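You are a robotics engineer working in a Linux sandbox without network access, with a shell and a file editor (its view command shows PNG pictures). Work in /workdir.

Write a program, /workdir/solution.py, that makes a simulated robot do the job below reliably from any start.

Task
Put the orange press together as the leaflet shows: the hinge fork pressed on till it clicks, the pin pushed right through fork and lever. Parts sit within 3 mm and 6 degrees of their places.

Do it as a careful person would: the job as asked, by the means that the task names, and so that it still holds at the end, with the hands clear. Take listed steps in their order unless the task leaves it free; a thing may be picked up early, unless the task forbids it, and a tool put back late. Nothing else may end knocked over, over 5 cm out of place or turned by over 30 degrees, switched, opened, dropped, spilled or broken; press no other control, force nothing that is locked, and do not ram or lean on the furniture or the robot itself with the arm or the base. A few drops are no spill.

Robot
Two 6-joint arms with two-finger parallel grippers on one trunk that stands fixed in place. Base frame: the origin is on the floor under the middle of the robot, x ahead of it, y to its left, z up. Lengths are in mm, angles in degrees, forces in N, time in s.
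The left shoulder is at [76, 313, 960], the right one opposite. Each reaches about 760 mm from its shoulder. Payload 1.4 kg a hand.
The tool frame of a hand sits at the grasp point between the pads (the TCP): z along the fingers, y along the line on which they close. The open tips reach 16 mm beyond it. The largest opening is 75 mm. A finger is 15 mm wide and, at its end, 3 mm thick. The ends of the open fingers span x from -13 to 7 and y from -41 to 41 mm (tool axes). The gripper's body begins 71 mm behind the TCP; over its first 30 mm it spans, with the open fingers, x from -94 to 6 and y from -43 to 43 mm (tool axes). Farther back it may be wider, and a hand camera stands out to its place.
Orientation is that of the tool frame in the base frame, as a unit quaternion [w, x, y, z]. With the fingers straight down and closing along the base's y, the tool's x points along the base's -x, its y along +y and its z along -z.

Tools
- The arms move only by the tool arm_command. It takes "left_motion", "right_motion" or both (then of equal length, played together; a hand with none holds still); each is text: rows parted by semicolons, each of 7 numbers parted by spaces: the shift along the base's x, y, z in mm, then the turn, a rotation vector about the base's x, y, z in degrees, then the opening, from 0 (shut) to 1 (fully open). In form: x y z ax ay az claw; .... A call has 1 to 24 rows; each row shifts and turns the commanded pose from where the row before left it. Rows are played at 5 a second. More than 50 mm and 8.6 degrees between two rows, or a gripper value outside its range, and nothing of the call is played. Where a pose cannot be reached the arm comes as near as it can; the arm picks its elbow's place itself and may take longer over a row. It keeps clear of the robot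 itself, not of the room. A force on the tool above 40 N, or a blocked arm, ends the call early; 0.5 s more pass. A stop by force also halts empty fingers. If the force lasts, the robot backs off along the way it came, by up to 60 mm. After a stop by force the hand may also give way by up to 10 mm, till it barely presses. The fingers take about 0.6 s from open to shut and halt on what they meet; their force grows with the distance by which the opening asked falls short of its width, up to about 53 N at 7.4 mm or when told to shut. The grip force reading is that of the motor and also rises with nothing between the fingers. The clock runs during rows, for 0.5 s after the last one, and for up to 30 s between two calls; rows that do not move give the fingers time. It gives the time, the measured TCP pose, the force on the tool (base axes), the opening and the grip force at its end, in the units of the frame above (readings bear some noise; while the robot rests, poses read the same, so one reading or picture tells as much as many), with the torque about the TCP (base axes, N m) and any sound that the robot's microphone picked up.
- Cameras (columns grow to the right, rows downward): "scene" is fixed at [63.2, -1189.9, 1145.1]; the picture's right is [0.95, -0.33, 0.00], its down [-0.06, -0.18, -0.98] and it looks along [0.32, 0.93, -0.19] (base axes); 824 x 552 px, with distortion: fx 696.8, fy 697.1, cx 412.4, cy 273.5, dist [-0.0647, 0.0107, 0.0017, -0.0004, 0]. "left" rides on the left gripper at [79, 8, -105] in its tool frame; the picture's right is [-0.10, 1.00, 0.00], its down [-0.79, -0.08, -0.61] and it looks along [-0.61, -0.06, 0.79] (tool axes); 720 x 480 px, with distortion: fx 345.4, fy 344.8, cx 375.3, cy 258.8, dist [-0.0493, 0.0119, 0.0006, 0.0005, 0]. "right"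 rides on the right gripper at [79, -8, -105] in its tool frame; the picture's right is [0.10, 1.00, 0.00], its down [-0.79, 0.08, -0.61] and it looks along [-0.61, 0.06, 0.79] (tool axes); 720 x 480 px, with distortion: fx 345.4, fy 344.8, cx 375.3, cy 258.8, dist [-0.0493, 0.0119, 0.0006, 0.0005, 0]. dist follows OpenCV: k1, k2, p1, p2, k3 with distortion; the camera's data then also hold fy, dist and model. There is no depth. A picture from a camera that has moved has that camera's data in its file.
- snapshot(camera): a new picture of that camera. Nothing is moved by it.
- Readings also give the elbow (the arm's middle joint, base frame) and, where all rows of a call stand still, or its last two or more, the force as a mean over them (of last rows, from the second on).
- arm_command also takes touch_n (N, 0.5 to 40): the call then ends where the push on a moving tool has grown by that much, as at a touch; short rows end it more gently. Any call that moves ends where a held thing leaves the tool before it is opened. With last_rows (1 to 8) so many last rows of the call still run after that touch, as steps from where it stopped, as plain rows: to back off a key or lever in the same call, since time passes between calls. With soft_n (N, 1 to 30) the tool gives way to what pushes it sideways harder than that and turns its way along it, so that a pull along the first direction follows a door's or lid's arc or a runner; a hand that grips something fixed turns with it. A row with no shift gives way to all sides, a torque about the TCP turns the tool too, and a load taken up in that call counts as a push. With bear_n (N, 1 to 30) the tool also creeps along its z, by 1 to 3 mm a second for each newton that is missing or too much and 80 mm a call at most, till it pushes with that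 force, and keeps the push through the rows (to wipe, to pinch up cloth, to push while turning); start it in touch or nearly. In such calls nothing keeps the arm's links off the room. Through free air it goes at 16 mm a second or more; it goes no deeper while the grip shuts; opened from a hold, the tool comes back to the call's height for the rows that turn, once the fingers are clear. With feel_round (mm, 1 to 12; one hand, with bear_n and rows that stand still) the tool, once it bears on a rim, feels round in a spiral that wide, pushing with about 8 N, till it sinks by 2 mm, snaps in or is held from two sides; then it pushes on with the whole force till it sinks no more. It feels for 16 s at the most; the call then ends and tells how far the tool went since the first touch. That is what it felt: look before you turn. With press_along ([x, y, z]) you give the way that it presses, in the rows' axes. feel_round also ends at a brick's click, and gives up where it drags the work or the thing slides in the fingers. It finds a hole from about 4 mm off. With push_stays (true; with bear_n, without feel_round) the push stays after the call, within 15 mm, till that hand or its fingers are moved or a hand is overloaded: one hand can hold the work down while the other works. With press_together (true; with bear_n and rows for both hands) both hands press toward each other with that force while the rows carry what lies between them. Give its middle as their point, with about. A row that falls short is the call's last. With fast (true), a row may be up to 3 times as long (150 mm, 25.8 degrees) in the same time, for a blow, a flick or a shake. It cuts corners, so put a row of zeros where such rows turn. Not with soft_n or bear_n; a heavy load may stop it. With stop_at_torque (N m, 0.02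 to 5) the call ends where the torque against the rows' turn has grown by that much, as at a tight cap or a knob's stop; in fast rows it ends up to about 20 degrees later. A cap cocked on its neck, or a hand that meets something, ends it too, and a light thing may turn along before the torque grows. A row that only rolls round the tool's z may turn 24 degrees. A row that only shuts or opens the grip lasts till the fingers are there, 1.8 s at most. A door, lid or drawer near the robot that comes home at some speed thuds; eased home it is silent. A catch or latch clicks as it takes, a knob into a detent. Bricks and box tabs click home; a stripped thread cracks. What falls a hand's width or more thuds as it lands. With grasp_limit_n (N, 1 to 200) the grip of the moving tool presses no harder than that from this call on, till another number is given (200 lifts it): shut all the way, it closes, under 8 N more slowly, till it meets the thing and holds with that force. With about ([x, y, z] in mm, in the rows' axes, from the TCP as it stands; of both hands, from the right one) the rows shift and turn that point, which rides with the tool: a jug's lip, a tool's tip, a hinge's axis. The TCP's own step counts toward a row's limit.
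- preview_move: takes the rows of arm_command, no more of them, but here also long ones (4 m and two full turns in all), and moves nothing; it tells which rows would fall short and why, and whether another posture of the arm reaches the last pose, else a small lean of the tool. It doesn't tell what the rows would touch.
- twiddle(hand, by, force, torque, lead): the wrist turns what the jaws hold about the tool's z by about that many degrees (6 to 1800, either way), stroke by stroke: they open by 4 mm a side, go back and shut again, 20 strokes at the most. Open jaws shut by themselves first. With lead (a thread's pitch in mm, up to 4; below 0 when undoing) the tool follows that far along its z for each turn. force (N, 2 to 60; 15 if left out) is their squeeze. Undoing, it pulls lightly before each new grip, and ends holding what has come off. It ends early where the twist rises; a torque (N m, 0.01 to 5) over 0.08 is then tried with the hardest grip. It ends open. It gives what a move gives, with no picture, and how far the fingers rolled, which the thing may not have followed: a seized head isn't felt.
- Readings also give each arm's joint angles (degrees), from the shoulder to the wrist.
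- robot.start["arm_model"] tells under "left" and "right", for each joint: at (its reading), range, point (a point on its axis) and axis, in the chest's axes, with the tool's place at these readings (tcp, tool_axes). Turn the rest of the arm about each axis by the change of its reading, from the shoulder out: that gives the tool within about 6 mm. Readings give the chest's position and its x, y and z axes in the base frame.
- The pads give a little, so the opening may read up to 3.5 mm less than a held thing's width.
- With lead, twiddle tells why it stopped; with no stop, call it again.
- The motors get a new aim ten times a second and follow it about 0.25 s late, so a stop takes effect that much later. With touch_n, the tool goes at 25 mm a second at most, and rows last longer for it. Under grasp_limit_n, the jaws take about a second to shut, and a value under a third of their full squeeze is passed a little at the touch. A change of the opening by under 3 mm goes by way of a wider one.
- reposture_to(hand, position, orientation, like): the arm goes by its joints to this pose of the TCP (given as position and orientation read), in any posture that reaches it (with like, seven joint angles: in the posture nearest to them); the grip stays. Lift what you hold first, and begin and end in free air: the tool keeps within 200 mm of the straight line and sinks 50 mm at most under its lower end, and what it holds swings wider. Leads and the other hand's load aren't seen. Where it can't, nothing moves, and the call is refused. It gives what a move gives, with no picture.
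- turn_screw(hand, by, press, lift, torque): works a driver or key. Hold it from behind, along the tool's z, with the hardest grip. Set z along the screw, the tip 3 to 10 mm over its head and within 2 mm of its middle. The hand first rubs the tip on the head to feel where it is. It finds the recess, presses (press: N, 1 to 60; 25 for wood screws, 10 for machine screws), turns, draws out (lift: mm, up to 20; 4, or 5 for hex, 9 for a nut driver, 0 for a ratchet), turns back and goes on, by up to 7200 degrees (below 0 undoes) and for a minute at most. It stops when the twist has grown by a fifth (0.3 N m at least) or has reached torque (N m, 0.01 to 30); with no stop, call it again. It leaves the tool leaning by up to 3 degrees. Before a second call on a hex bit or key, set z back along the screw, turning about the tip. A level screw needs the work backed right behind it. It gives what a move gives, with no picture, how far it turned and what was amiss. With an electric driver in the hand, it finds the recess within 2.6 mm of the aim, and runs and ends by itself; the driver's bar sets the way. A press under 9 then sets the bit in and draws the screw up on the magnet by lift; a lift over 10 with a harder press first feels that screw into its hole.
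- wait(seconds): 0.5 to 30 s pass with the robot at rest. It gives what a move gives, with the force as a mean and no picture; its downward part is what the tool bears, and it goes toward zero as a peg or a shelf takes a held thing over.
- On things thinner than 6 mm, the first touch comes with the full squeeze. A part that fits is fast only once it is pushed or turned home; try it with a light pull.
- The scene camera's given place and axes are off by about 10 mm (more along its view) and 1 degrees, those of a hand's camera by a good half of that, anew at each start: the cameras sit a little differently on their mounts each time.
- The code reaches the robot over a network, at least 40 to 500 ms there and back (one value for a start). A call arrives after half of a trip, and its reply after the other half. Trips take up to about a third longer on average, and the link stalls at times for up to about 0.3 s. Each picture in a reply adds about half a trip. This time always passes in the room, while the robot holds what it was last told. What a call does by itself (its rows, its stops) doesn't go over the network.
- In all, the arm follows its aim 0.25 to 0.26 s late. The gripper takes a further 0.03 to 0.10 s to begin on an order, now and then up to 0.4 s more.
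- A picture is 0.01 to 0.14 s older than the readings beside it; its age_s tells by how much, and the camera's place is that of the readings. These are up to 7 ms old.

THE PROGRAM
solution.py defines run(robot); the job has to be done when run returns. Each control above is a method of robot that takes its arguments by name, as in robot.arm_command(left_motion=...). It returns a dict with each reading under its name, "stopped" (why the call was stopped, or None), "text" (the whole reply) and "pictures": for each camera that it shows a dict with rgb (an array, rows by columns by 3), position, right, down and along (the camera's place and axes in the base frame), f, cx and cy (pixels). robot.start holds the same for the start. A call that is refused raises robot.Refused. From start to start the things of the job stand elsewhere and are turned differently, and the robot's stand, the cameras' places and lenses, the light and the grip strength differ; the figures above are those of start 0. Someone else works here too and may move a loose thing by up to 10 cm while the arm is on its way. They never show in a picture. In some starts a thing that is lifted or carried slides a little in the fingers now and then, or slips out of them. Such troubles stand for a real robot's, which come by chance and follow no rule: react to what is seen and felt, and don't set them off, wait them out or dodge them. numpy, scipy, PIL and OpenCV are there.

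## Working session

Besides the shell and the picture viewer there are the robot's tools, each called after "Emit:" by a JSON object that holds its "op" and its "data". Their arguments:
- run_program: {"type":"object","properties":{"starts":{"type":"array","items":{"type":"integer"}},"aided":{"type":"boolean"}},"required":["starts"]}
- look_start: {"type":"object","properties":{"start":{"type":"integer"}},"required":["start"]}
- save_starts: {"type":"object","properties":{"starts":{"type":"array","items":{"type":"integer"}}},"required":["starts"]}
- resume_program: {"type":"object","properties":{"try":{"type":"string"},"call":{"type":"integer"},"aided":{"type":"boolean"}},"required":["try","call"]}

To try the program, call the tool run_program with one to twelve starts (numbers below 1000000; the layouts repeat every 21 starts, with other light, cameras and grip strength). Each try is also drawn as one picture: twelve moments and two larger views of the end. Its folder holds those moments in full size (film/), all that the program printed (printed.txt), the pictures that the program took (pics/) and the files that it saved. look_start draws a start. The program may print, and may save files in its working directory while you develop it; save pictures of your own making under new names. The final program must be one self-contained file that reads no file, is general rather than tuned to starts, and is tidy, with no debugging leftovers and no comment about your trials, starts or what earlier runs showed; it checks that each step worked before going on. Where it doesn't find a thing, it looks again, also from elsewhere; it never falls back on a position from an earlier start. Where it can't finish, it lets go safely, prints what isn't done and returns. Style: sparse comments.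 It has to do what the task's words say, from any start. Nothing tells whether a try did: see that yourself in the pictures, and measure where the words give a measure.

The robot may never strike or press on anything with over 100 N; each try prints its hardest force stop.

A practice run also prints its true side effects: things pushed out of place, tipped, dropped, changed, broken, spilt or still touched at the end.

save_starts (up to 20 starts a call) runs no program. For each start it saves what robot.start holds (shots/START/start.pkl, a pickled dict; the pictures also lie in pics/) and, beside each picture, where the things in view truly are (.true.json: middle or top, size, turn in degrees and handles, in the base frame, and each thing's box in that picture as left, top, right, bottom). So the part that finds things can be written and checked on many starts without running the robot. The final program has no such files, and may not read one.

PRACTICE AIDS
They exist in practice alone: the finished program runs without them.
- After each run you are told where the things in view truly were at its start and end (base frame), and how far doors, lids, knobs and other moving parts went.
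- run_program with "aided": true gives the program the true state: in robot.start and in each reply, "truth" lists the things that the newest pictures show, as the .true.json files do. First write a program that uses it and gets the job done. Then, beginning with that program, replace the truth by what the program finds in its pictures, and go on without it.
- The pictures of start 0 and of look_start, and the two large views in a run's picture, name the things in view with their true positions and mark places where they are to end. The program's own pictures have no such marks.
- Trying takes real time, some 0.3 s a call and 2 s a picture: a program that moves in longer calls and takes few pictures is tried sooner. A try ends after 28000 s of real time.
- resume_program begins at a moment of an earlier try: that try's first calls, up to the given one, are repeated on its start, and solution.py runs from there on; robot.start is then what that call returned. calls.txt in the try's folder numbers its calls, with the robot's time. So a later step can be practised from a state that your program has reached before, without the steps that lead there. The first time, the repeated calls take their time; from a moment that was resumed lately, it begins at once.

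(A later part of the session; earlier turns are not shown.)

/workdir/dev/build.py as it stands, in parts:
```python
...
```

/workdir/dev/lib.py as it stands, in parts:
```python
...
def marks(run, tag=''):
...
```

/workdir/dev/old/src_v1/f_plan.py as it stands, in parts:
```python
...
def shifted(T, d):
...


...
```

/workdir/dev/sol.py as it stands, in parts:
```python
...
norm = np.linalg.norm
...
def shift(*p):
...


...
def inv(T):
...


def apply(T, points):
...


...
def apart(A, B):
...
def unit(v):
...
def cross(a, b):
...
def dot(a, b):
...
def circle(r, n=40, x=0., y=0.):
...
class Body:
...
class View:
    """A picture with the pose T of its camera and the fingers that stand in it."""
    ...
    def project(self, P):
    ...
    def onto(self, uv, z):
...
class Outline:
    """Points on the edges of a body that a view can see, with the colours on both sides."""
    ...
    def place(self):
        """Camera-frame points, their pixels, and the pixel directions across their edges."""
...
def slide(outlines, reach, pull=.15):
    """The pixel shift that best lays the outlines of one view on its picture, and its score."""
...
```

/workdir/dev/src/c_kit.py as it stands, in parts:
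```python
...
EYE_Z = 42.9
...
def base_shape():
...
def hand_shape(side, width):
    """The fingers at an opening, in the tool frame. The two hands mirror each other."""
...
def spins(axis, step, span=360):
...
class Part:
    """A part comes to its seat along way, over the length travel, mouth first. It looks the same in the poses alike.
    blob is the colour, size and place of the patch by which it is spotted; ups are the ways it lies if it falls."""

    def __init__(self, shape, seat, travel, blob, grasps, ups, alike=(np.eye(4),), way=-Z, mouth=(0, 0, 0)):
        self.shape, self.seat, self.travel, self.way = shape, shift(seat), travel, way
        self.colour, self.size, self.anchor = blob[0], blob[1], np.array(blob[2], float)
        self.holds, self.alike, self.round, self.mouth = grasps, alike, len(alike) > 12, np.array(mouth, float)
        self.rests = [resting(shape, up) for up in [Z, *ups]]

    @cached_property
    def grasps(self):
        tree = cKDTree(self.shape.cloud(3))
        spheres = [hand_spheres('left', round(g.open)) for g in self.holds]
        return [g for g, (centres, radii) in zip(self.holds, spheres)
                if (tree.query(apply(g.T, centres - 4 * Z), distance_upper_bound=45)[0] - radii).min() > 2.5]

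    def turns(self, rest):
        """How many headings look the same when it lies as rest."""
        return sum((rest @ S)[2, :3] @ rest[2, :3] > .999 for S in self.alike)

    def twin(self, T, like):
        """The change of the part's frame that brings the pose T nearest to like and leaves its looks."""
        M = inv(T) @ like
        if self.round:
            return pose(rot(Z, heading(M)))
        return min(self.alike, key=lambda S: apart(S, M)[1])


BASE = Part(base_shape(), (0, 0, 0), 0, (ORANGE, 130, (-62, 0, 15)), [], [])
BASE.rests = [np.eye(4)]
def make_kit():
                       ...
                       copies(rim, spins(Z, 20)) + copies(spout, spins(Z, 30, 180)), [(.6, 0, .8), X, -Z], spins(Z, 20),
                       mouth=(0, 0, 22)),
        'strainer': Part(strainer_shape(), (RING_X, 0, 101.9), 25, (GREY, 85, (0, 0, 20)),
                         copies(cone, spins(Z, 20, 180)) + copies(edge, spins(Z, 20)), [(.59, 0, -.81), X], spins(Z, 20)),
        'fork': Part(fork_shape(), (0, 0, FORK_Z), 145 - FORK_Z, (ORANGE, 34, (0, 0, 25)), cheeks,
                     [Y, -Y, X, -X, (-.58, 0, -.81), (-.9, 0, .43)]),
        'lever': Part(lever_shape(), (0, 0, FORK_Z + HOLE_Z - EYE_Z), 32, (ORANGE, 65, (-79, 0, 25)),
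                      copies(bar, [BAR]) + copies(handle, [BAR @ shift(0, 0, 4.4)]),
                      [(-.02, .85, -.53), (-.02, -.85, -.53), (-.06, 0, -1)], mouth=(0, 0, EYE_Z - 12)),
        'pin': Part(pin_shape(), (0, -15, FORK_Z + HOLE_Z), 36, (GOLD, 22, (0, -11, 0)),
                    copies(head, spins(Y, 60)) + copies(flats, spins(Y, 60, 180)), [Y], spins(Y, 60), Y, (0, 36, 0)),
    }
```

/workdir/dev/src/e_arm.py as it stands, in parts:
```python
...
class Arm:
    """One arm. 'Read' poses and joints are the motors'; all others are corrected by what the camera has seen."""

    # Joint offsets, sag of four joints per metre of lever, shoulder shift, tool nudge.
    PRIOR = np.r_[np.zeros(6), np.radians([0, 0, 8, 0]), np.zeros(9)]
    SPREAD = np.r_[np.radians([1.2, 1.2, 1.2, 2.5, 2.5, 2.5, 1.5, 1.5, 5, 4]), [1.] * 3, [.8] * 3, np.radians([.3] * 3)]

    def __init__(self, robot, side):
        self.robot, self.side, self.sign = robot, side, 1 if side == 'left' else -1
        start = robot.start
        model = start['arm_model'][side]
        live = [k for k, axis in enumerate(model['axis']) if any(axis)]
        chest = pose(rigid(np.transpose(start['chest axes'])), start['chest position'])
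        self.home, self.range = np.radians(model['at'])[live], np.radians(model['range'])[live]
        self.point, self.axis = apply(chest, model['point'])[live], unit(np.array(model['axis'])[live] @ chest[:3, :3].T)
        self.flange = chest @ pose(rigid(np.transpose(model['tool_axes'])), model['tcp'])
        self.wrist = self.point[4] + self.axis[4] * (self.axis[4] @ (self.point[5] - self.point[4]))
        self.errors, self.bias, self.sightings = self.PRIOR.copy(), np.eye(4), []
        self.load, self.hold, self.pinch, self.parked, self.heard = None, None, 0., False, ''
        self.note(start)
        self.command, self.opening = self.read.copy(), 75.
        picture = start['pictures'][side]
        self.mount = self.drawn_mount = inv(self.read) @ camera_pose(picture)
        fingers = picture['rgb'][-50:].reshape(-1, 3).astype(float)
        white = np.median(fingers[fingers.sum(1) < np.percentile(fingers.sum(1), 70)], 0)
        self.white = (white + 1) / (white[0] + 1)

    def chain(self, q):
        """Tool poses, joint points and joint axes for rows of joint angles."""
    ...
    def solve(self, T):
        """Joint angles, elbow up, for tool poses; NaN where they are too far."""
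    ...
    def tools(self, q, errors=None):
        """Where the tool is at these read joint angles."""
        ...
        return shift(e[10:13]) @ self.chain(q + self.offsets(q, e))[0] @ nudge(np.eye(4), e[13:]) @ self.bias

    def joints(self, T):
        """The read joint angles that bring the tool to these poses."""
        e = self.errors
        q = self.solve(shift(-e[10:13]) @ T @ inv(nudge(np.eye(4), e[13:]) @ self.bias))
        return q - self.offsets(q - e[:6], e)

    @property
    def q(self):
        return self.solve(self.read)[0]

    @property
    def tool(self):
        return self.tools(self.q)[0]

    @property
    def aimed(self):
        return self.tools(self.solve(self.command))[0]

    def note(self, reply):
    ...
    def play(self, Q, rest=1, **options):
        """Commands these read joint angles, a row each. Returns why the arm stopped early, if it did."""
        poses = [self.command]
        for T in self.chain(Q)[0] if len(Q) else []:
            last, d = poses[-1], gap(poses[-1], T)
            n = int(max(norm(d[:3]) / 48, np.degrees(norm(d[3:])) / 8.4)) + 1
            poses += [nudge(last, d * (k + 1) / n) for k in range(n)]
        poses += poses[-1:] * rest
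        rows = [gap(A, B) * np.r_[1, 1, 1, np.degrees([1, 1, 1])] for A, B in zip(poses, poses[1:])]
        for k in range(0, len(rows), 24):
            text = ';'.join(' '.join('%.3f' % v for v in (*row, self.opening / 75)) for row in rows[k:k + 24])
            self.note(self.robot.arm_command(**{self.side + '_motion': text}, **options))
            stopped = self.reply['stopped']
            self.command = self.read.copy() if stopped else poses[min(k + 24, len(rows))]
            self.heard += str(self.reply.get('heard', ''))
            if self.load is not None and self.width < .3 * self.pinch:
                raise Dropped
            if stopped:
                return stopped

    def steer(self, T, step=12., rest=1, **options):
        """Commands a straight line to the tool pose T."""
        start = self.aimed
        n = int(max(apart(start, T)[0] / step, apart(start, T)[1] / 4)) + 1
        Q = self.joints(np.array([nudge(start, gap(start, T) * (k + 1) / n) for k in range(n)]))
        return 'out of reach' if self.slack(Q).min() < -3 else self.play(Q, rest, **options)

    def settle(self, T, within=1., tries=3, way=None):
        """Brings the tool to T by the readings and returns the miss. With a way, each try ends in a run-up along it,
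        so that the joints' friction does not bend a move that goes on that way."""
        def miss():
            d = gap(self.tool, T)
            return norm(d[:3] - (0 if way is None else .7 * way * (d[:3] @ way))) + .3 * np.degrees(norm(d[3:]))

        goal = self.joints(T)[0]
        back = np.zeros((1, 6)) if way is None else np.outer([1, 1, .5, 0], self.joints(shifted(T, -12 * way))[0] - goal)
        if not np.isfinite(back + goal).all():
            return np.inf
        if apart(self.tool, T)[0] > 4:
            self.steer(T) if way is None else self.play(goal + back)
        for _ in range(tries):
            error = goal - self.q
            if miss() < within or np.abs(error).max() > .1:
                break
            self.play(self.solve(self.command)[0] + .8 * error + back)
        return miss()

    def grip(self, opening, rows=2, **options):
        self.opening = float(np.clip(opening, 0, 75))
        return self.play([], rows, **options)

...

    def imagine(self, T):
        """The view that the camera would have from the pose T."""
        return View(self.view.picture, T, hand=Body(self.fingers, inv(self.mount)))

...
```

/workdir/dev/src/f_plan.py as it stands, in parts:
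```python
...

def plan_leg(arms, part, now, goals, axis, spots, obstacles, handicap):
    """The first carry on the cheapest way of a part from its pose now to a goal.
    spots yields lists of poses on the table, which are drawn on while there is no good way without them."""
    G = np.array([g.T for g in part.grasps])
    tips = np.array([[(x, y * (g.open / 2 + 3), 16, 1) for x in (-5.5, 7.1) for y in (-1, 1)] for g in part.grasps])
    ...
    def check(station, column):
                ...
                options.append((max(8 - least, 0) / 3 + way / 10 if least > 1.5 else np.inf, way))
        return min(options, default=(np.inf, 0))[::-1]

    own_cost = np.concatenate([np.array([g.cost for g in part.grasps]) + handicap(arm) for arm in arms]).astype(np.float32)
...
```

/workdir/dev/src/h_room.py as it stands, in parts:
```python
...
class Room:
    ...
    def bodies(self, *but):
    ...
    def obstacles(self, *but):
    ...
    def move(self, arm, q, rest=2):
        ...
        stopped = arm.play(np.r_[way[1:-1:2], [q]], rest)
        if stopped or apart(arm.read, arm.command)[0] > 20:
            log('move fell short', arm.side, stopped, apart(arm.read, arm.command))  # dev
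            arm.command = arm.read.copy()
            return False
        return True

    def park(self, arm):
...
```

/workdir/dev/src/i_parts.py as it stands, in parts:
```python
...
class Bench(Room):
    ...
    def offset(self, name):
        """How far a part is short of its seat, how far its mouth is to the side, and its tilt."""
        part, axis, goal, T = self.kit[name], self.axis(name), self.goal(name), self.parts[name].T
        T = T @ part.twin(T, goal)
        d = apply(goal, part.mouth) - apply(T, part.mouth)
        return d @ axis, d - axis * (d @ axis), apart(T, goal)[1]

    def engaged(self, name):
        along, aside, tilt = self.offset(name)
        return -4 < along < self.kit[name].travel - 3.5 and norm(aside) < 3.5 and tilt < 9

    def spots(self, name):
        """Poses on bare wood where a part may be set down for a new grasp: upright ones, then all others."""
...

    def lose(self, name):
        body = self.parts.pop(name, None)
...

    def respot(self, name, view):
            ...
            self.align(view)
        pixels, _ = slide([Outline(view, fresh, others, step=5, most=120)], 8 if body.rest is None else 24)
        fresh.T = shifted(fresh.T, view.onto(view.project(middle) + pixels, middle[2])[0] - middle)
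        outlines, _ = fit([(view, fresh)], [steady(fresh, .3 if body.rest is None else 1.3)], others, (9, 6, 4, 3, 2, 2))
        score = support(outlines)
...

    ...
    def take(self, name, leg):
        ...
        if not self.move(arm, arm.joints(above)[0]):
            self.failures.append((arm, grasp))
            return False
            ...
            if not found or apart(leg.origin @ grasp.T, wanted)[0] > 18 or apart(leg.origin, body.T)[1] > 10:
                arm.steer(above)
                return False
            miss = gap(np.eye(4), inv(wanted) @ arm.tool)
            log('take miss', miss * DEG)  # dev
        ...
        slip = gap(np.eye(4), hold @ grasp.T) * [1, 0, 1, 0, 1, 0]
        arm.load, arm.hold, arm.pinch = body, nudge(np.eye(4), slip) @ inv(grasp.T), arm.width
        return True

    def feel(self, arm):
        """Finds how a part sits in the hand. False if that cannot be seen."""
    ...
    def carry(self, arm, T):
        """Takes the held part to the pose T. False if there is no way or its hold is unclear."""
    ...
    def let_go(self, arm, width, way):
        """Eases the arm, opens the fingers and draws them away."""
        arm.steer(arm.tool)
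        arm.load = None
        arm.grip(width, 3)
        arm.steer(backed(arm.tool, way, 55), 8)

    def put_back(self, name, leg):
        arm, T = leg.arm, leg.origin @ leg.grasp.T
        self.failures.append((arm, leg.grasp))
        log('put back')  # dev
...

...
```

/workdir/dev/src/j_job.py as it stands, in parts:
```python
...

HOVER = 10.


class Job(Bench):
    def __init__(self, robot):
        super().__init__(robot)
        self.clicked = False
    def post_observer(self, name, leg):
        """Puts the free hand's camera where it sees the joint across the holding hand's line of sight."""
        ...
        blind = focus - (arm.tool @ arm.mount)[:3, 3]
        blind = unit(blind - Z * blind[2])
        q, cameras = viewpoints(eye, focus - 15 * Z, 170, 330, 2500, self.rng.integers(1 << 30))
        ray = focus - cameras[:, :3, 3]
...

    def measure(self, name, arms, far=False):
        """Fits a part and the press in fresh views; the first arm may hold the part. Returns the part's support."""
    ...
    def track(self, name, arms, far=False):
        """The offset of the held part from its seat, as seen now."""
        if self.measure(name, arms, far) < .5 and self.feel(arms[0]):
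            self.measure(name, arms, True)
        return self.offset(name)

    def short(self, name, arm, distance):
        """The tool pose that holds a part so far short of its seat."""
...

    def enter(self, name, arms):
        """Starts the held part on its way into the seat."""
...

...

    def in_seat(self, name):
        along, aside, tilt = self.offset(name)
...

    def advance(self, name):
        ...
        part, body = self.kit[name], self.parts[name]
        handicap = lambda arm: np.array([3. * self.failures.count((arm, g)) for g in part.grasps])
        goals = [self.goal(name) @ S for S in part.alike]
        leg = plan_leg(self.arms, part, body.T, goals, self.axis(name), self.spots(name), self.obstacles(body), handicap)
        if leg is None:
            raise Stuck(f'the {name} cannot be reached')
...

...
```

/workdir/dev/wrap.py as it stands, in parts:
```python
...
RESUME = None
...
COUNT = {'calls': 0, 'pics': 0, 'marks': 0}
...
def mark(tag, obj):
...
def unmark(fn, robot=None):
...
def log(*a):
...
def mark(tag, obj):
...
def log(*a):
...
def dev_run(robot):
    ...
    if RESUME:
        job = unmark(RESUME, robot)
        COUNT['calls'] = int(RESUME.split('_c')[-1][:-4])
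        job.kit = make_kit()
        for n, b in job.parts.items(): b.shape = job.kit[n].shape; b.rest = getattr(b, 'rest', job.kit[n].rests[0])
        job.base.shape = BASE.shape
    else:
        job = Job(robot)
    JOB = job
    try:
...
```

View /tmp/a.png

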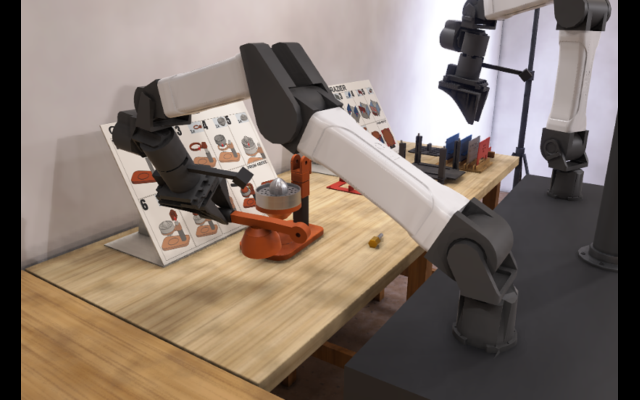

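```bash
cd /workdir/dev; cp -r src old/src_v2; python - <<'E'
import re
def sub(f,a,b,n=1):
    s=open('src/'+f).read(); assert s.count(a)>=1,(f,a); assert n==0 or s.count(a)==n,(f,a,s.count(a)); open('src/'+f,'w').write(s.replace(a,b))
# ---- arm
sub('e_arm.py',"""np.radians([.3] * 3)]

""","""np.radians([.3] * 3)]
    SOFTNESS = np.radians([.6, .6, 1.7, 5.5, 6.5, 12]) / 1000

""")
sub('e_arm.py',"""        self.load, self.hold, self.pinch, self.parked, self.heard = None, None, 0., False, ''
""","""        self.load, self.hold, self.pinch, self.weight = None, None, 0., 0.
        self.parked, self.adrift, self.heard = False, False, ''
""")
sub('e_arm.py',"""    @property
    def aimed(self):
        return self.tools(self.solve(self.command))[0]
""","""    def droop(self, q):
        \"\"\"How far the load pulls the joints from their command.\"\"\"
        if self.load is None:
            return np.zeros_like(q)
        T, points, axes = self.chain(q)
        centre = T[:, :3, :3] @ apply(self.hold, self.load.shape.middle) + T[:, :3, 3]
        return (self.SOFTNESS * self.weight * dot(axes, cross(centre[:, None] - points, -Z))).reshape(np.shape(q))

    @property
    def asked(self):
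        q = self.solve(self.command)[0]
        return q + self.droop(q)

    @property
    def aimed(self):
        return self.tools(self.asked)[0]
""")
sub('e_arm.py',"""        \"\"\"Commands these read joint angles, a row each. Returns why the arm stopped early, if it did.\"\"\"
        poses = [self.command]
        for T in self.chain(Q)[0] if len(Q) else []:""","""        \"\"\"Asks for these read joint angles, a row each. Returns why the arm stopped early, if it did.\"\"\"
        poses = [self.command]
        for T in self.chain(Q - self.droop(Q))[0] if len(Q) else []:""")
sub('e_arm.py',"""            self.heard += str(""","""            self.adrift |= bool(stopped) or 'out of reach' in self.reply['text']
            self.heard += str(""")
sub('e_arm.py',"""    def steer(self""","""    def anchor(self):
        \"\"\"Sets the command anew, in free air, after a stop has left it unknown.\"\"\"
        q = self.q
        self.command = self.read.copy()
        try:
            self.note(self.robot.reposture_to(
                hand=self.side, position=self.read[:3, 3].tolist(), like=list(self.reply[self.side + '_joint angles']),
                orientation=np.roll(Rotation.from_matrix(self.read[:3, :3]).as_quat(), 1).tolist()))
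            self.adrift = False
        except self.robot.Refused as refusal:
            log('anchor refused', refusal)  # dev
            pass
        log('anchor', np.degrees(self.q - q))  # dev

    def steer(self""")
s=open('src/e_arm.py').read()
i,j=s.index("    def settle("),s.index("    def grip(")
s=s[:i]+'''    def settle(self, T, within=1., tries=3, way=None, point=np.zeros(3), weights=np.eye(3)):
        """Brings a point of the tool to its place in T by the readings, and returns the weighted miss. With a way,
        each try ends in a run-up along it, so that the joints' friction does not bend a move that goes on that way."""
        def miss():
            return norm(weights @ (apply(T, point) - apply(self.tool, point))) + .2 * apart(self.tool, T)[1]

        goal = self.joints(T)[0]
        back = np.zeros((1, 6)) if way is None else np.outer([1, 1, .5, 0], self.joints(shifted(T, -12 * way))[0] - goal)
        if not np.isfinite(back + goal).all():
            return np.inf
        if apart(self.aimed, T)[0] > 7 or apart(self.tool, T)[0] > 5:
            self.steer(T) if way is None else self.play(goal + back)
        for k in range(tries):
            error = goal - self.q
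            if miss() < within * (1 + .06 * k) or np.abs(error).max() > .1:
                break
            self.play(self.asked + error * max(.9 - .15 * k, .35) + back)
        return miss()

'''+s[j:]
s=s.replace("""        return View(self.view.picture, T, hand=Body(self.fingers, inv(self.mount)))""","""        return View(self.view.picture, T, hand=Body(hand_shape(self.side, round(width or self.width)), inv(self.mount)))""").replace("def imagine(self, T):","def imagine(self, T, width=None):")
open('src/e_arm.py','w').write(s)
# ---- room
sub('h_room.py',"""        if stopped or apart(arm.read, arm.command)[0] > 20:
            log('move fell short', arm.side, stopped, apart(arm.read, arm.command))  # dev
            arm.command = arm.read.copy()
            return False
        return True
""","""        if arm.adrift and not stopped:
            arm.anchor()
            stopped = arm.play(q[None], 2)
        if stopped or rest and apart(arm.tool, arm.aimed)[0] > 20:
            log('move fell short', arm.side, stopped, apart(arm.tool, arm.aimed))  # dev
            arm.steer(arm.tool)
            return False
        return True
""")
# ---- kit
sub('c_kit.py',"""    blob is the colour, size and place of the patch by which it is spotted; ups are the ways it lies if it falls.\"\"\"

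    def __init__(self, shape, seat, travel, blob, grasps, ups, alike=(np.eye(4),), way=-Z, mouth=(0, 0, 0)):
        self.shape, self.seat, self.travel, self.way = shape, shift(seat), travel, way
""","""    blob is the colour, size and place of the patch by which it is spotted; ups are the ways it lies if it falls.
    It is a close fit in the directions tight, and is pushed toward stop as well as along its way.\"\"\"

    def __init__(self, shape, weight, seat, travel, blob, grasps, ups, alike=(np.eye(4),), mouth=(0, 0, 0),
                 way=-Z, tight=(X, Y), stop=0 * X):
        self.shape, self.weight, self.seat, self.travel = shape, weight, shift(seat), travel
        self.way, self.tight, self.stop = way, np.array(tight), stop
""")
sub('c_kit.py',"Part(base_shape(), (0","Part(base_shape(), 0, (0")
for n,w in dict(sleeve=.3,ring=.8,funnel=.9,strainer=.6,fork=.4,lever=2,pin=.2).items(): sub('c_kit.py',"Part(%s_shape(), "%n,"Part(%s_shape(), %s, "%(n,w))
sub('c_kit.py',"mouth=(0, 0, EYE_Z - 12)),","mouth=(0, 0, EYE_Z - 12),\n                      tight=[Y], stop=X),")
sub('c_kit.py',"spins(Y, 60), Y, (0, 36, 0)),","spins(Y, 60), (0, 36, 0),\n                    way=Y, tight=(X, Z)),")
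# ---- plan
sub('f_plan.py',"def plan_leg(arms, part, now, goals, axis, spots, obstacles, handicap):","""def blindness(arm, part, grasp, T, others=(), back=0):
    \"\"\"A cost for how little the hand's camera sees of a part that lies at T when the hand is at, or over, its grasp.\"\"\"
    view = arm.imagine(shifted(T @ grasp.T, back * Z) @ arm.mount, grasp.open)
    depth = apply(inv(view.T) @ T, Outline(view, Body(part.shape, T), others, step=6, most=100).P)[:, 2]
    return 12 if len(depth) < 12 or depth.min() < 55 else max(45 - len(depth), 0) / 8


def plan_leg(arms, part, now, goals, axis, spots, obstacles, others, handicap):""")
sub('f_plan.py',"""        return min(options, default=(np.inf, 0))[::-1]
""","""        cost, way = min(options, default=(np.inf, 0))
        if cost < np.inf and not at_goal:
            cost += sum(blindness(arm, part, grasp, stations[station], others, back) * share for back, share in ((0, 1), (55, .4)))
        return way, cost
""")
sub('f_plan.py',"* share for back, share in","* k for back, k in")
# ---- parts
sub('i_parts.py',"""        \"\"\"How far a part is short of its seat, how far its mouth is to the side, and its tilt.\"\"\"
        part, axis, goal, T = self.kit[name], self.axis(name), self.goal(name), self.parts[name].T
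        T = T @ part.twin(T, goal)
        d = apply(goal, part.mouth) - apply(T, part.mouth)
        return d @ axis, d - axis * (d @ axis), apart(T, goal)[1]

    def engaged(self, name):
        along, aside, tilt = self.offset(name)
        return -4 < along < self.kit[name].travel - 3.5 and norm(aside) < 3.5 and tilt < 9
""","""        \"\"\"How far a part is short of its seat, how far its mouth has to go to the side (press axes), and its tilt.\"\"\"
        part, goal, T = self.kit[name], self.goal(name), self.parts[name].T
        T = T @ part.twin(T, goal)
        d = part.mouth - apply(inv(goal) @ T, part.mouth)
        return d @ part.way, d - part.way * (d @ part.way), apart(T, goal)[1]

    def engaged(self, name):
        part, (along, aside, tilt) = self.kit[name], self.offset(name)
        return -4 < along < part.travel - 3.5 and norm(part.tight @ aside) < 3.5 and norm(aside) < 12 and tilt < 9
""")
sub('i_parts.py',"""        pixels, _ = slide([Outline(view, fresh, others, step=5, most=120)], 8 if body.rest is None else 24)
        fresh.T = shifted(fresh.T, view.onto(view.project(middle) + pixels, middle[2])[0] - middle)
""","""        outline = Outline(view, fresh, others, step=5, most=120)
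        if len(outline.P) > 8:
            pixels, _ = slide([outline], 8 if body.rest is None else 24)
            fresh.T = shifted(fresh.T, view.T[:3, :2] @ (pixels / view.f * np.median(outline.place()[0][:, 2])))
""")
sub('i_parts.py',"""                arm.steer(above)
                return False
            miss""","""                self.failures += [(arm, name, grasp.T)] * (looks > 0 or not found)
                arm.steer(above)
                return False
            miss""")
sub('i_parts.py',"self.failures.append((arm, grasp))","self.failures.append((arm, name, grasp.T))",2)
sub('i_parts.py',"self.failures.append((arm, leg.grasp))","self.failures.append((arm, name, leg.grasp.T))")
sub('i_parts.py',"""@ inv(grasp.T), arm.width
""","""@ inv(grasp.T), arm.width
        arm.weight = self.kit[name].weight
""")
sub('i_parts.py',"""        arm.steer(arm.tool)
        arm.load = None
""","""        arm.weight = 0
        arm.steer(arm.tool)
        arm.load = None
""")
sub('i_parts.py',"""    def lose(self, name):""","""    def handicap(self, name, arm):
        \"\"\"Costs for the grasps that are like ones that have failed.\"\"\"
        G = np.array([g.T for g in self.kit[name].grasps])
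        near = [norm((G - T)[:, :3] / [.6, .6, .6, 25], axis=(1, 2)) for who, what, T in self.failures if (who, what) == (arm, name)]
        return sum(2.5 * np.exp(-d ** 2) for d in near)

    def lose(self, name):""")
# ---- job
s=open('src/j_job.py').read()
s=s.replace("""        blind = unit(blind - Z * blind[2])
""","""        tight = part.tight @ goal[:3, :3].T
        blind = unit(blind @ tight.T @ tight)
""")
s=s.replace("""        if self.measure(name, arms, far) < .5 and self.feel(arms[0]):
            self.measure(name, arms, True)
        return self.offset(name)
""","""        if self.measure(name, arms, far) < .5:
            self.feel(arms[0])
            if self.measure(name, arms, True) < .35:
                raise Unsure
        return self.offset(name)
""")
s=s.replace("""HOVER = 10.
""","""HOVER = 10.


class Unsure(Exception):
    pass
""")
i,j=s.index("    def enter("),s.index("    def in_seat(")
s=s[:i]+'''    def poise(self, name, arms, aim):
        """Holds the mouth of a part just short of the seat's, off to the side by aim. Returns how far it has to go."""
        arm, part, R = arms[0], self.kit[name], self.goal(name)[:3, :3]
        weights = (.75 * part.tight.T @ part.tight + .25 * np.eye(3)) @ R.T
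        for _ in range(3):
            T = shifted(self.short(name, arm, part.travel + 3), R @ aim)
            miss = arm.settle(T, .55, 14, R @ part.way, apply(arm.hold, part.mouth), weights)
            along, aside, tilt = self.track(name, arms)
            log('poised %.1f' % miss, '%.1f' % (along - part.travel), aside, '%.1f' % tilt)  # dev
            if norm(weights @ R @ (aside + aim)) < .8:
                break
        return along - part.travel

    def enter(self, name, leg, arms):
        """Starts the held part on its way into the seat, trying round the place where it seems to be."""
        arm, part, axis = arms[0], self.kit[name], self.axis(name)
        tight = part.tight @ self.goal(name)[:3, :3].T
        for attempt in range(8):
            if attempt in (3, 6):
                arms[:] = self.post_observer(name, leg)
            aim = (attempt % 3 > 0) * 1.2 * np.array([np.cos(attempt * np.pi), np.sin(attempt * 2.)])[:len(tight)]
            ahead = self.poise(name, arms, aim @ part.tight)
            poised = shifted(arm.aimed, axis * ahead)
            for depth, radius in ((8, 0), (13, 4), (16, 7))[:len(tight) + 1]:
                pressed = shifted(poised, axis * depth)
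                if radius:
                    ring = circle(radius, 10)[:, :len(tight)] @ tight
                    arm.play(arm.joints(np.array([shifted(pressed, d) for d in [*ring, *ring[:2], 0 * axis]])))
                else:
                    arm.steer(pressed, 2)
                along, aside, tilt = self.track(name, arms)
                log('entered', radius, '%.1f' % (along - part.travel), aside, '%.1f' % tilt, arm.force)  # dev
                if along < part.travel - 4:
                    return True
                if norm(part.tight @ aside) > 2.5:
                    break
        return False

    def push_home(self, name, arms):
        """Pushes ever harder until the part is in its seat; the fork has to click."""
        arm, part, arms[0].heard = arms[0], self.kit[name], ''
        stop = self.goal(name)[:3, :3] @ part.stop
        for more in (5, 12, 20, 30, 45):
            stopped = arm.steer(shifted(self.short(name, arm, -more), stop * (3 + more) / 2), 6)
            log('home by reading', more, stopped, self.offset(name), arm.force, arm.heard)  # dev
            along, aside, tilt = self.track(name, arms, True)
            log('home', '%.1f' % along, aside, '%.1f' % tilt)  # dev
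            self.clicked |= name == 'fork' and ('snap' in arm.heard or more == 45 and along < 1)
            if self.clicked if name == 'fork' else along < 1.5 and aside @ part.stop < .8:
                break

    def fit_on(self, name, leg):
        arm, body = leg.arm, self.parts[name]
        arm.hold = arm.hold @ inv(leg.target) @ self.goal(name)
        body.T = arm.tool @ arm.hold
        engaged, hover = self.engaged(name), self.kit[name].travel + HOVER
        if not engaged and not self.carry(arm, self.short(name, arm, hover) @ arm.hold):
            return False
        arms = self.post_observer(name, leg)
        mark('hover_' + name, (self, leg, arms))  # dev
        try:
            self.track(name, arms, True)
            if not engaged and not self.enter(name, leg, arms):
                raise Unsure
            self.push_home(name, arms)
        except Unsure:
            log('UNSURE')  # dev
            arm.steer(shifted(arm.tool, -self.axis(name) * max(hover + 15 - self.offset(name)[0], 10)))
            return False
        self.let_go(arm, leg.grasp.width + 14, leg.way_out)
        body.rest = None
        if self.measure(name, arms, True) < .3:
            self.lose(name)
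        return True

'''+s[j:]
s=s.replace("""        handicap = lambda arm: np.array([3. * self.failures.count((arm, g)) for g in part.grasps])
""","")
s=s.replace("""self.spots(name), self.obstacles(body), handicap)""","""self.spots(name), self.obstacles(body),
                       self.bodies(body), lambda arm: self.handicap(name, arm))""")
open('src/j_job.py','w').write(s)
s=open('wrap.py').read()
s=s.replace("        job.base.shape = BASE.shape\n","        job.base.shape = BASE.shape\n        job.failures = []\n        for a in job.arms: a.__dict__.setdefault('weight', 0); a.__dict__.setdefault('adrift', False)\n")
open('wrap.py','w').write(s)
E
python build.py lib; cat > /tmp/t.py <<'E'
exec(open('/workdir/dev/lib.py').read())
for run,tag in (('016_start5','plan_lever'),('016_start7','plan_lever'),('016_start8','plan_lever'),('016_start2','plan_ring')):
    for m in marks(run,tag)[:1] if tag=='plan_lever' else marks(run,tag)[2:3]:
        job=unmark(m); job.kit=make_kit(); job.failures=[]
        for name in ([tag[5:],'pin'] if tag=='plan_lever' else ['ring']):
            if name not in job.parts: print('lost'); continue
            part,body=job.kit[name],job.parts[name]; t=time.time()
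            leg=plan_leg(job.arms,part,body.T,[job.goal(name)@S for S in part.alike],job.axis(name),job.spots(name),job.obstacles(body),job.bodies(body),lambda a:0)
            print(run,name,leg and (leg.arm.side,leg.hops,round(leg.cost,1),leg.grasp.T[:3,3],leg.grasp.T[:3,0],leg.grasp.T[:3,2],blindness(leg.arm,part,leg.grasp,body.T)),'%.1fs'%(time.time()-t))
            if name=='lever': body.T=job.goal(name)
E
python /tmp/t.py
```

```text
1880 lines
016_start5 lever ('right', 1, 5.3, array([-52.9,   0. ,  56.7]), array([ 0.5,  0. , -0.9]), array([-0.9,  0. , -0.5]), 0.0) 1.3s
016_start5 pin ('right', 2, 7.3, array([  0. , -14.5,   7.5]), array([0., 1., 0.]), array([ 0.,  0., -1.]), 0.0) 4.6s
016_start7 lever ('left', 1, 4.0, array([-142.2,   -3.5,   61.3]), array([ 1. ,  0. , -0.1]), array([-0. ,  0.5, -0.9]), 0.0) 0.7s
016_start7 pin ('left', 1, 4.1, array([  0. , -20.7,   7.4]), array([ 0. , -0.6, -0.8]), array([ 0. ,  0.8, -0.6]), 0.625) 0.6s
016_start8 lever ('left', 1, 2.2, array([-142. ,   -1.8,   62. ]), array([-1. ,  0.1, -0.2]), array([ 0.2,  0.2, -0.9]), 0.0) 0.7s
016_start8 pin ('left', 1, 2.9, array([  0. , -19.3,   8.4]), array([ 0. , -0.8, -0.6]), array([ 0. ,  0.6, -0.8]), 0.75) 0.5s
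lost
```

```bash
cd /workdir/dev; python - <<'E'
s=open('wrap.py').read()
s=s.replace("""        job = unmark(RESUME, robot)
        COUNT['calls'] = int(RESUME.split('_c')[-1][:-4])
""","""        def off(f):
            j = unmark(f)
            return sum(norm(a.read[:3, 3] - robot.start[a.side + '_position']) for a in j.arms) + norm(j.arms[0].drawn_mount[:3, 3] * 0)
        f = min([RESUME] if isinstance(RESUME, str) else RESUME, key=off)
        print('resume', f, off(f))
        job = unmark(f, robot)
        COUNT['calls'] = int(f.split('_c')[-1][:-4])
""")
open('wrap.py','w').write(s)
E
cat > res.py <<'E'
"""python res.py RUN:TAG[:k] ... [x.py]: builds a dev solution that resumes at these marks."""
import sys,glob,subprocess
M=[]
for a in sys.argv[1:]:
    if ':' in a:
        r,t,*k=a.split(':'); M.append(sorted(glob.glob('/workdir/runs/%s/marks/*%s*'%(r,t)))[int(k[0]) if k else 0]); print(r,M[-1].split('_c')[-1][:-4])
subprocess.run(['python','/workdir/dev/build.py','RESUME=%r'%M]+[a for a in sys.argv[1:] if a.endswith('.py')])
E
python res.py 016_start5:plan_lever 016_start7:plan_lever 016_start8:plan_lever
```

```text
1880 lines
016_start5 279
016_start7 320
016_start8 303
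```

Emit:
{"op": "resume_program", "data": {"try": "016_start8", "call": 303}}

```text
start 8: the program ran to its end; ended at 806 s after 103 calls; force stops 0; side effects: none; picture: runs/018_start8/film.png
truly, at the start (base frame, mm): column sleeve middle [584.0, -155.0, 777.0], turned -58.0 degrees; ring bracket middle [452.0, -255.0, 757.0], turned 77.0 degrees; juice funnel middle [577.0, 364.0, 771.0], turned 52.0 degrees; cone strainer middle [364.0, 299.0, 765.0], turned -98.0 degrees; press lever middle [450.0, 193.0, 774.0], turned 1.0 degrees; hinge pin middle [354.0, -131.0, 749.0], turned 158.0 degrees; hinge fork middle [320.0, -313.0, 768.0], turned 105.0 degrees; clay griddle middle [390.0, -480.0, 755.0], turned -70.0 degrees; brazier base middle [441.0, -685.0, 799.0], turned -90.0 degrees; pot frame middle [575.0, -460.0, 750.0], turned -90.0 degrees; corn husk tamale middle [260.0, 766.0, 760.0], turned 1.0 degrees; banana leaf tamale middle [190.0, 766.0, 760.0], turned 2.0 degrees; banana leaf tamale middle [328.0, 766.0, 760.0], turned 2.0 degrees; corn husk tamale middle [400.0, 766.0, 760.0], turned -1.0 degrees
truly, at the end (base frame, mm): column sleeve middle [515.0, -60.0, 793.0], turned -91.0 degrees; ring bracket middle [515.0, -4.0, 846.0], turned -90.0 degrees; juice funnel middle [515.0, 20.0, 835.0], turned 75.0 degrees; cone strainer middle [516.0, 19.0, 866.0], turned 174.0 degrees; press lever middle [517.0, 31.0, 895.0], turned -91.0 degrees; hinge pin middle [507.0, -60.0, 908.0], turned -92.0 degrees; hinge fork middle [515.0, -63.0, 895.0], turned -91.0 degrees; clay griddle middle [390.0, -480.0, 755.0], turned -70.0 degrees; pot frame middle [575.0, -460.0, 750.0], turned -90.0 degrees; brazier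 base middle [441.0, -685.0, 799.0], turned -90.0 degrees; banana leaf tamale middle [328.0, 766.0, 760.0], turned 2.0 degrees; corn husk tamale middle [260.0, 766.0, 760.0], turned 1.0 degrees; corn husk tamale middle [400.0, 766.0, 760.0], turned -1.0 degrees
resume /workdir/runs/016_start8/marks/022_plan_lever_c303.pkl 2.9583472109419016
done
cpu 28 ['sleeve', 'ring', 'funnel', 'strainer', 'fork', 'lever', 'pin']
```

```bash
cd /workdir/dev; grep -v measure ../runs/018_start8/log.txt | sed 's/  */ /g' | cut -c1-160; python - <<'E'
import cv2,glob,numpy as np
f=sorted(glob.glob('/workdir/runs/018_start8/shots/*measure*'))
f=[f[-7],f[-5],f[-3],f[-1]]
cv2.imwrite('/tmp/a.png',np.vstack([np.hstack([cv2.imread(x) for x in f[k:k+2]]) for k in (0,2)]))
E
```

```text
[303 0s] seat? lever -118.6 [256.3 -22.3 0. ] 90.8
[303 0s] leg lever left hops 1 cost 2.2 grasp [-142. -1.8 62. ] [0. 1. 0.3] [ 0.2 0.2 -0.9] 0.0 0.0
[306 630s] respot lever 0.82 [-2.6 1.8 -2. 0.2 1. 0.3]
[306 630s] take miss [-12.8 15.5 -53. 0.1 -1.7 0. ]
[312 638s] respot lever 0.76 [-0.7 -0.8 1.1 -0.1 -0.9 -0. ]
[312 638s] take miss [-3.8 1. 0.2 0.3 0.8 0.1]
[315 641s] respot lever 0.75 [-1.1 -2.4 1.4 -0.2 -0.4 -0.2]
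[315 641s] take miss [-1.4 1.5 1.4 -0.2 0.6 -0.1]
[319 646s] respot lever 0.76 [ 1.1 1.7 -0.8 0.2 0.2 0.2]
[319 646s] take miss [-0.3 -0.7 -1.9 0.3 -0.4 -0.1]
[320 648s] gripped 22.7 56.6
[322 650s] feel 0.70 [ 1. -0.2 -0.3 -0.5 -0.3 -0.2]
[325 659s] feel 0.58 [-1.1 -0. 0.1 0.1 0.4 0.1]
[325 659s] feel 0.57 [-1.1 -0. 0.1 0.1 0.4 0.2]
[325 659s] feel 0.52 [ 0.1 0.3 -2. -0.5 -2.7 -0.4]
[325 659s] feel 0.54 [-3.1 -0.1 0.6 0.2 1.5 0.4]
[330 666s] feel 0.57 [-0. 0. -0.1 -0. 0. -0. ]
[330 666s] feel 0.57 [ 0. 0. -0.1 0.1 0.1 -0. ]
[330 666s] feel 0.54 [ 1.2 0.3 -2. -0.6 -2.1 -0.4]
[330 666s] feel 0.50 [-6. -0.2 3.9 1.1 3.1 0.3]
[348 698s] poised 0.8 4.8 [1.2 0.4 0. ] 0.6
[351 702s] entered 0 -10.5 [1.3 0.8 0. ] 0.6 [ 1.4 -0.8 -2.5]
[352 706s] home by reading 5 None (-1.8377101160755736, array([-1.9, -0.8, 0. ]), 0.45114353317429634) [1.6 0.3 0.2] 
[354 706s] home -0.4 [ 0.7 -0.9 0. ] 0.9
[359 715s] seat? lever -0.8 [ 0.5 -0.8 0. ] 0.7
[359 715s] seat? pin 190.6 [-97.2 0. 162.9] 111.3
[359 715s] leg pin left hops 1 cost 2.8 grasp [ 0. -19.3 8.4] [-1. 0. 0.] [ 0. 0.6 -0.8] 0.0 0.0
[362 728s] respot pin 0.90 [-1.6 -4.4 1.8 -0.7 0.3 -0.1]
[362 728s] take miss [-26.6 -1.5 -44. -0.1 0.4 -0.1]
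[368 735s] respot pin 0.76 [-1.7 -1. -0.3 0.7 -0.3 -1. ]
[368 735s] take miss [ 0.9 0.6 -2.3 -0.6 -0.6 -1.1]
[372 740s] respot pin 0.74 [-1. -0.1 0.1 0.1 0. -1.1]
[372 740s] take miss [ 0.9 0.9 -2.4 -0.7 -0.2 -1. ]
[376 744s] respot pin 0.76 [-1. -0.2 -0.3 0.2 0. -1.5]
[376 744s] take miss [ 0.3 1.2 -2. -1.3 -0. -0.7]
[377 746s] gripped 19.5 56.6
[379 749s] feel 0.72 [ 1.2 -0.3 -1.9 -0.3 -0.9 -0.3]
[382 758s] feel 0.66 [ 0.5 0.1 -0.7 -0.2 -0.1 0.1]
[393 777s] poised 0.7 2.0 [-0.3 0. 0.2] 0.9
[396 781s] entered 0 -8.1 [ 1.3 0. -0. ] 1.2 [-0.5 1.2 -0.9]
[397 785s] home by reading 5 None (0.7832141213173784, array([0.7, 0. , 0.5]), 0.7436431269187035) [-2.8 1.8 -0.5] 
[399 785s] home 0.3 [-0.2 0. 0.6] 1.2
[404 794s] seat? pin 0.7 [-0.3 0. -1.9] 2.4
```

View /tmp/a.png

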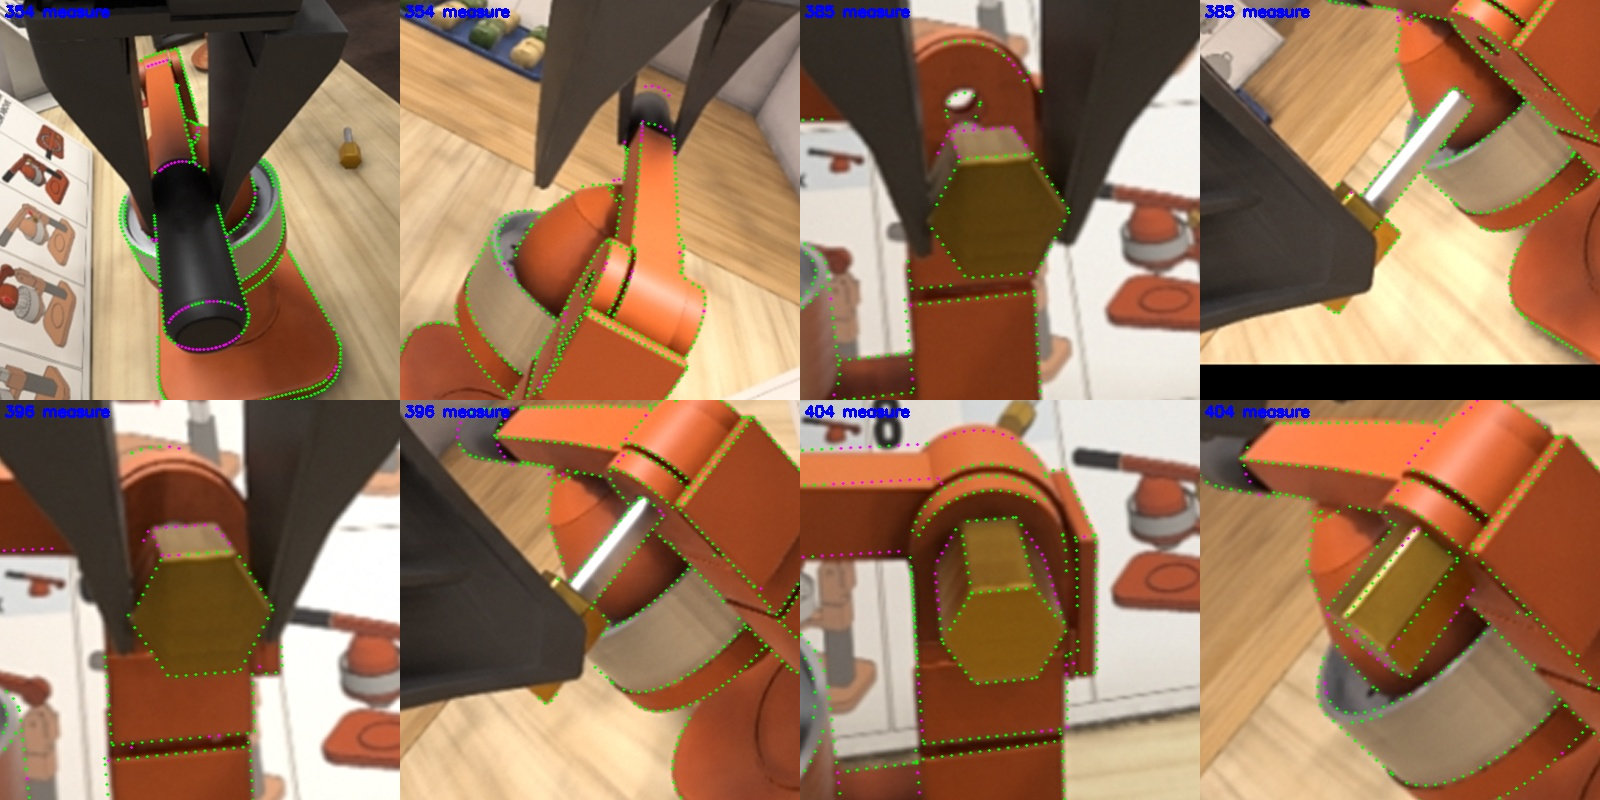

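```bash
cd /workdir/dev
python -c "
import cv2
im=cv2.imread('/workdir/runs/018_start8/film.png'); print(im.shape); h=im.shape[0]; cv2.imwrite('/tmp/a.png',im[int(h*.58):])"
```

```text
(1000, 1280, 3)
```

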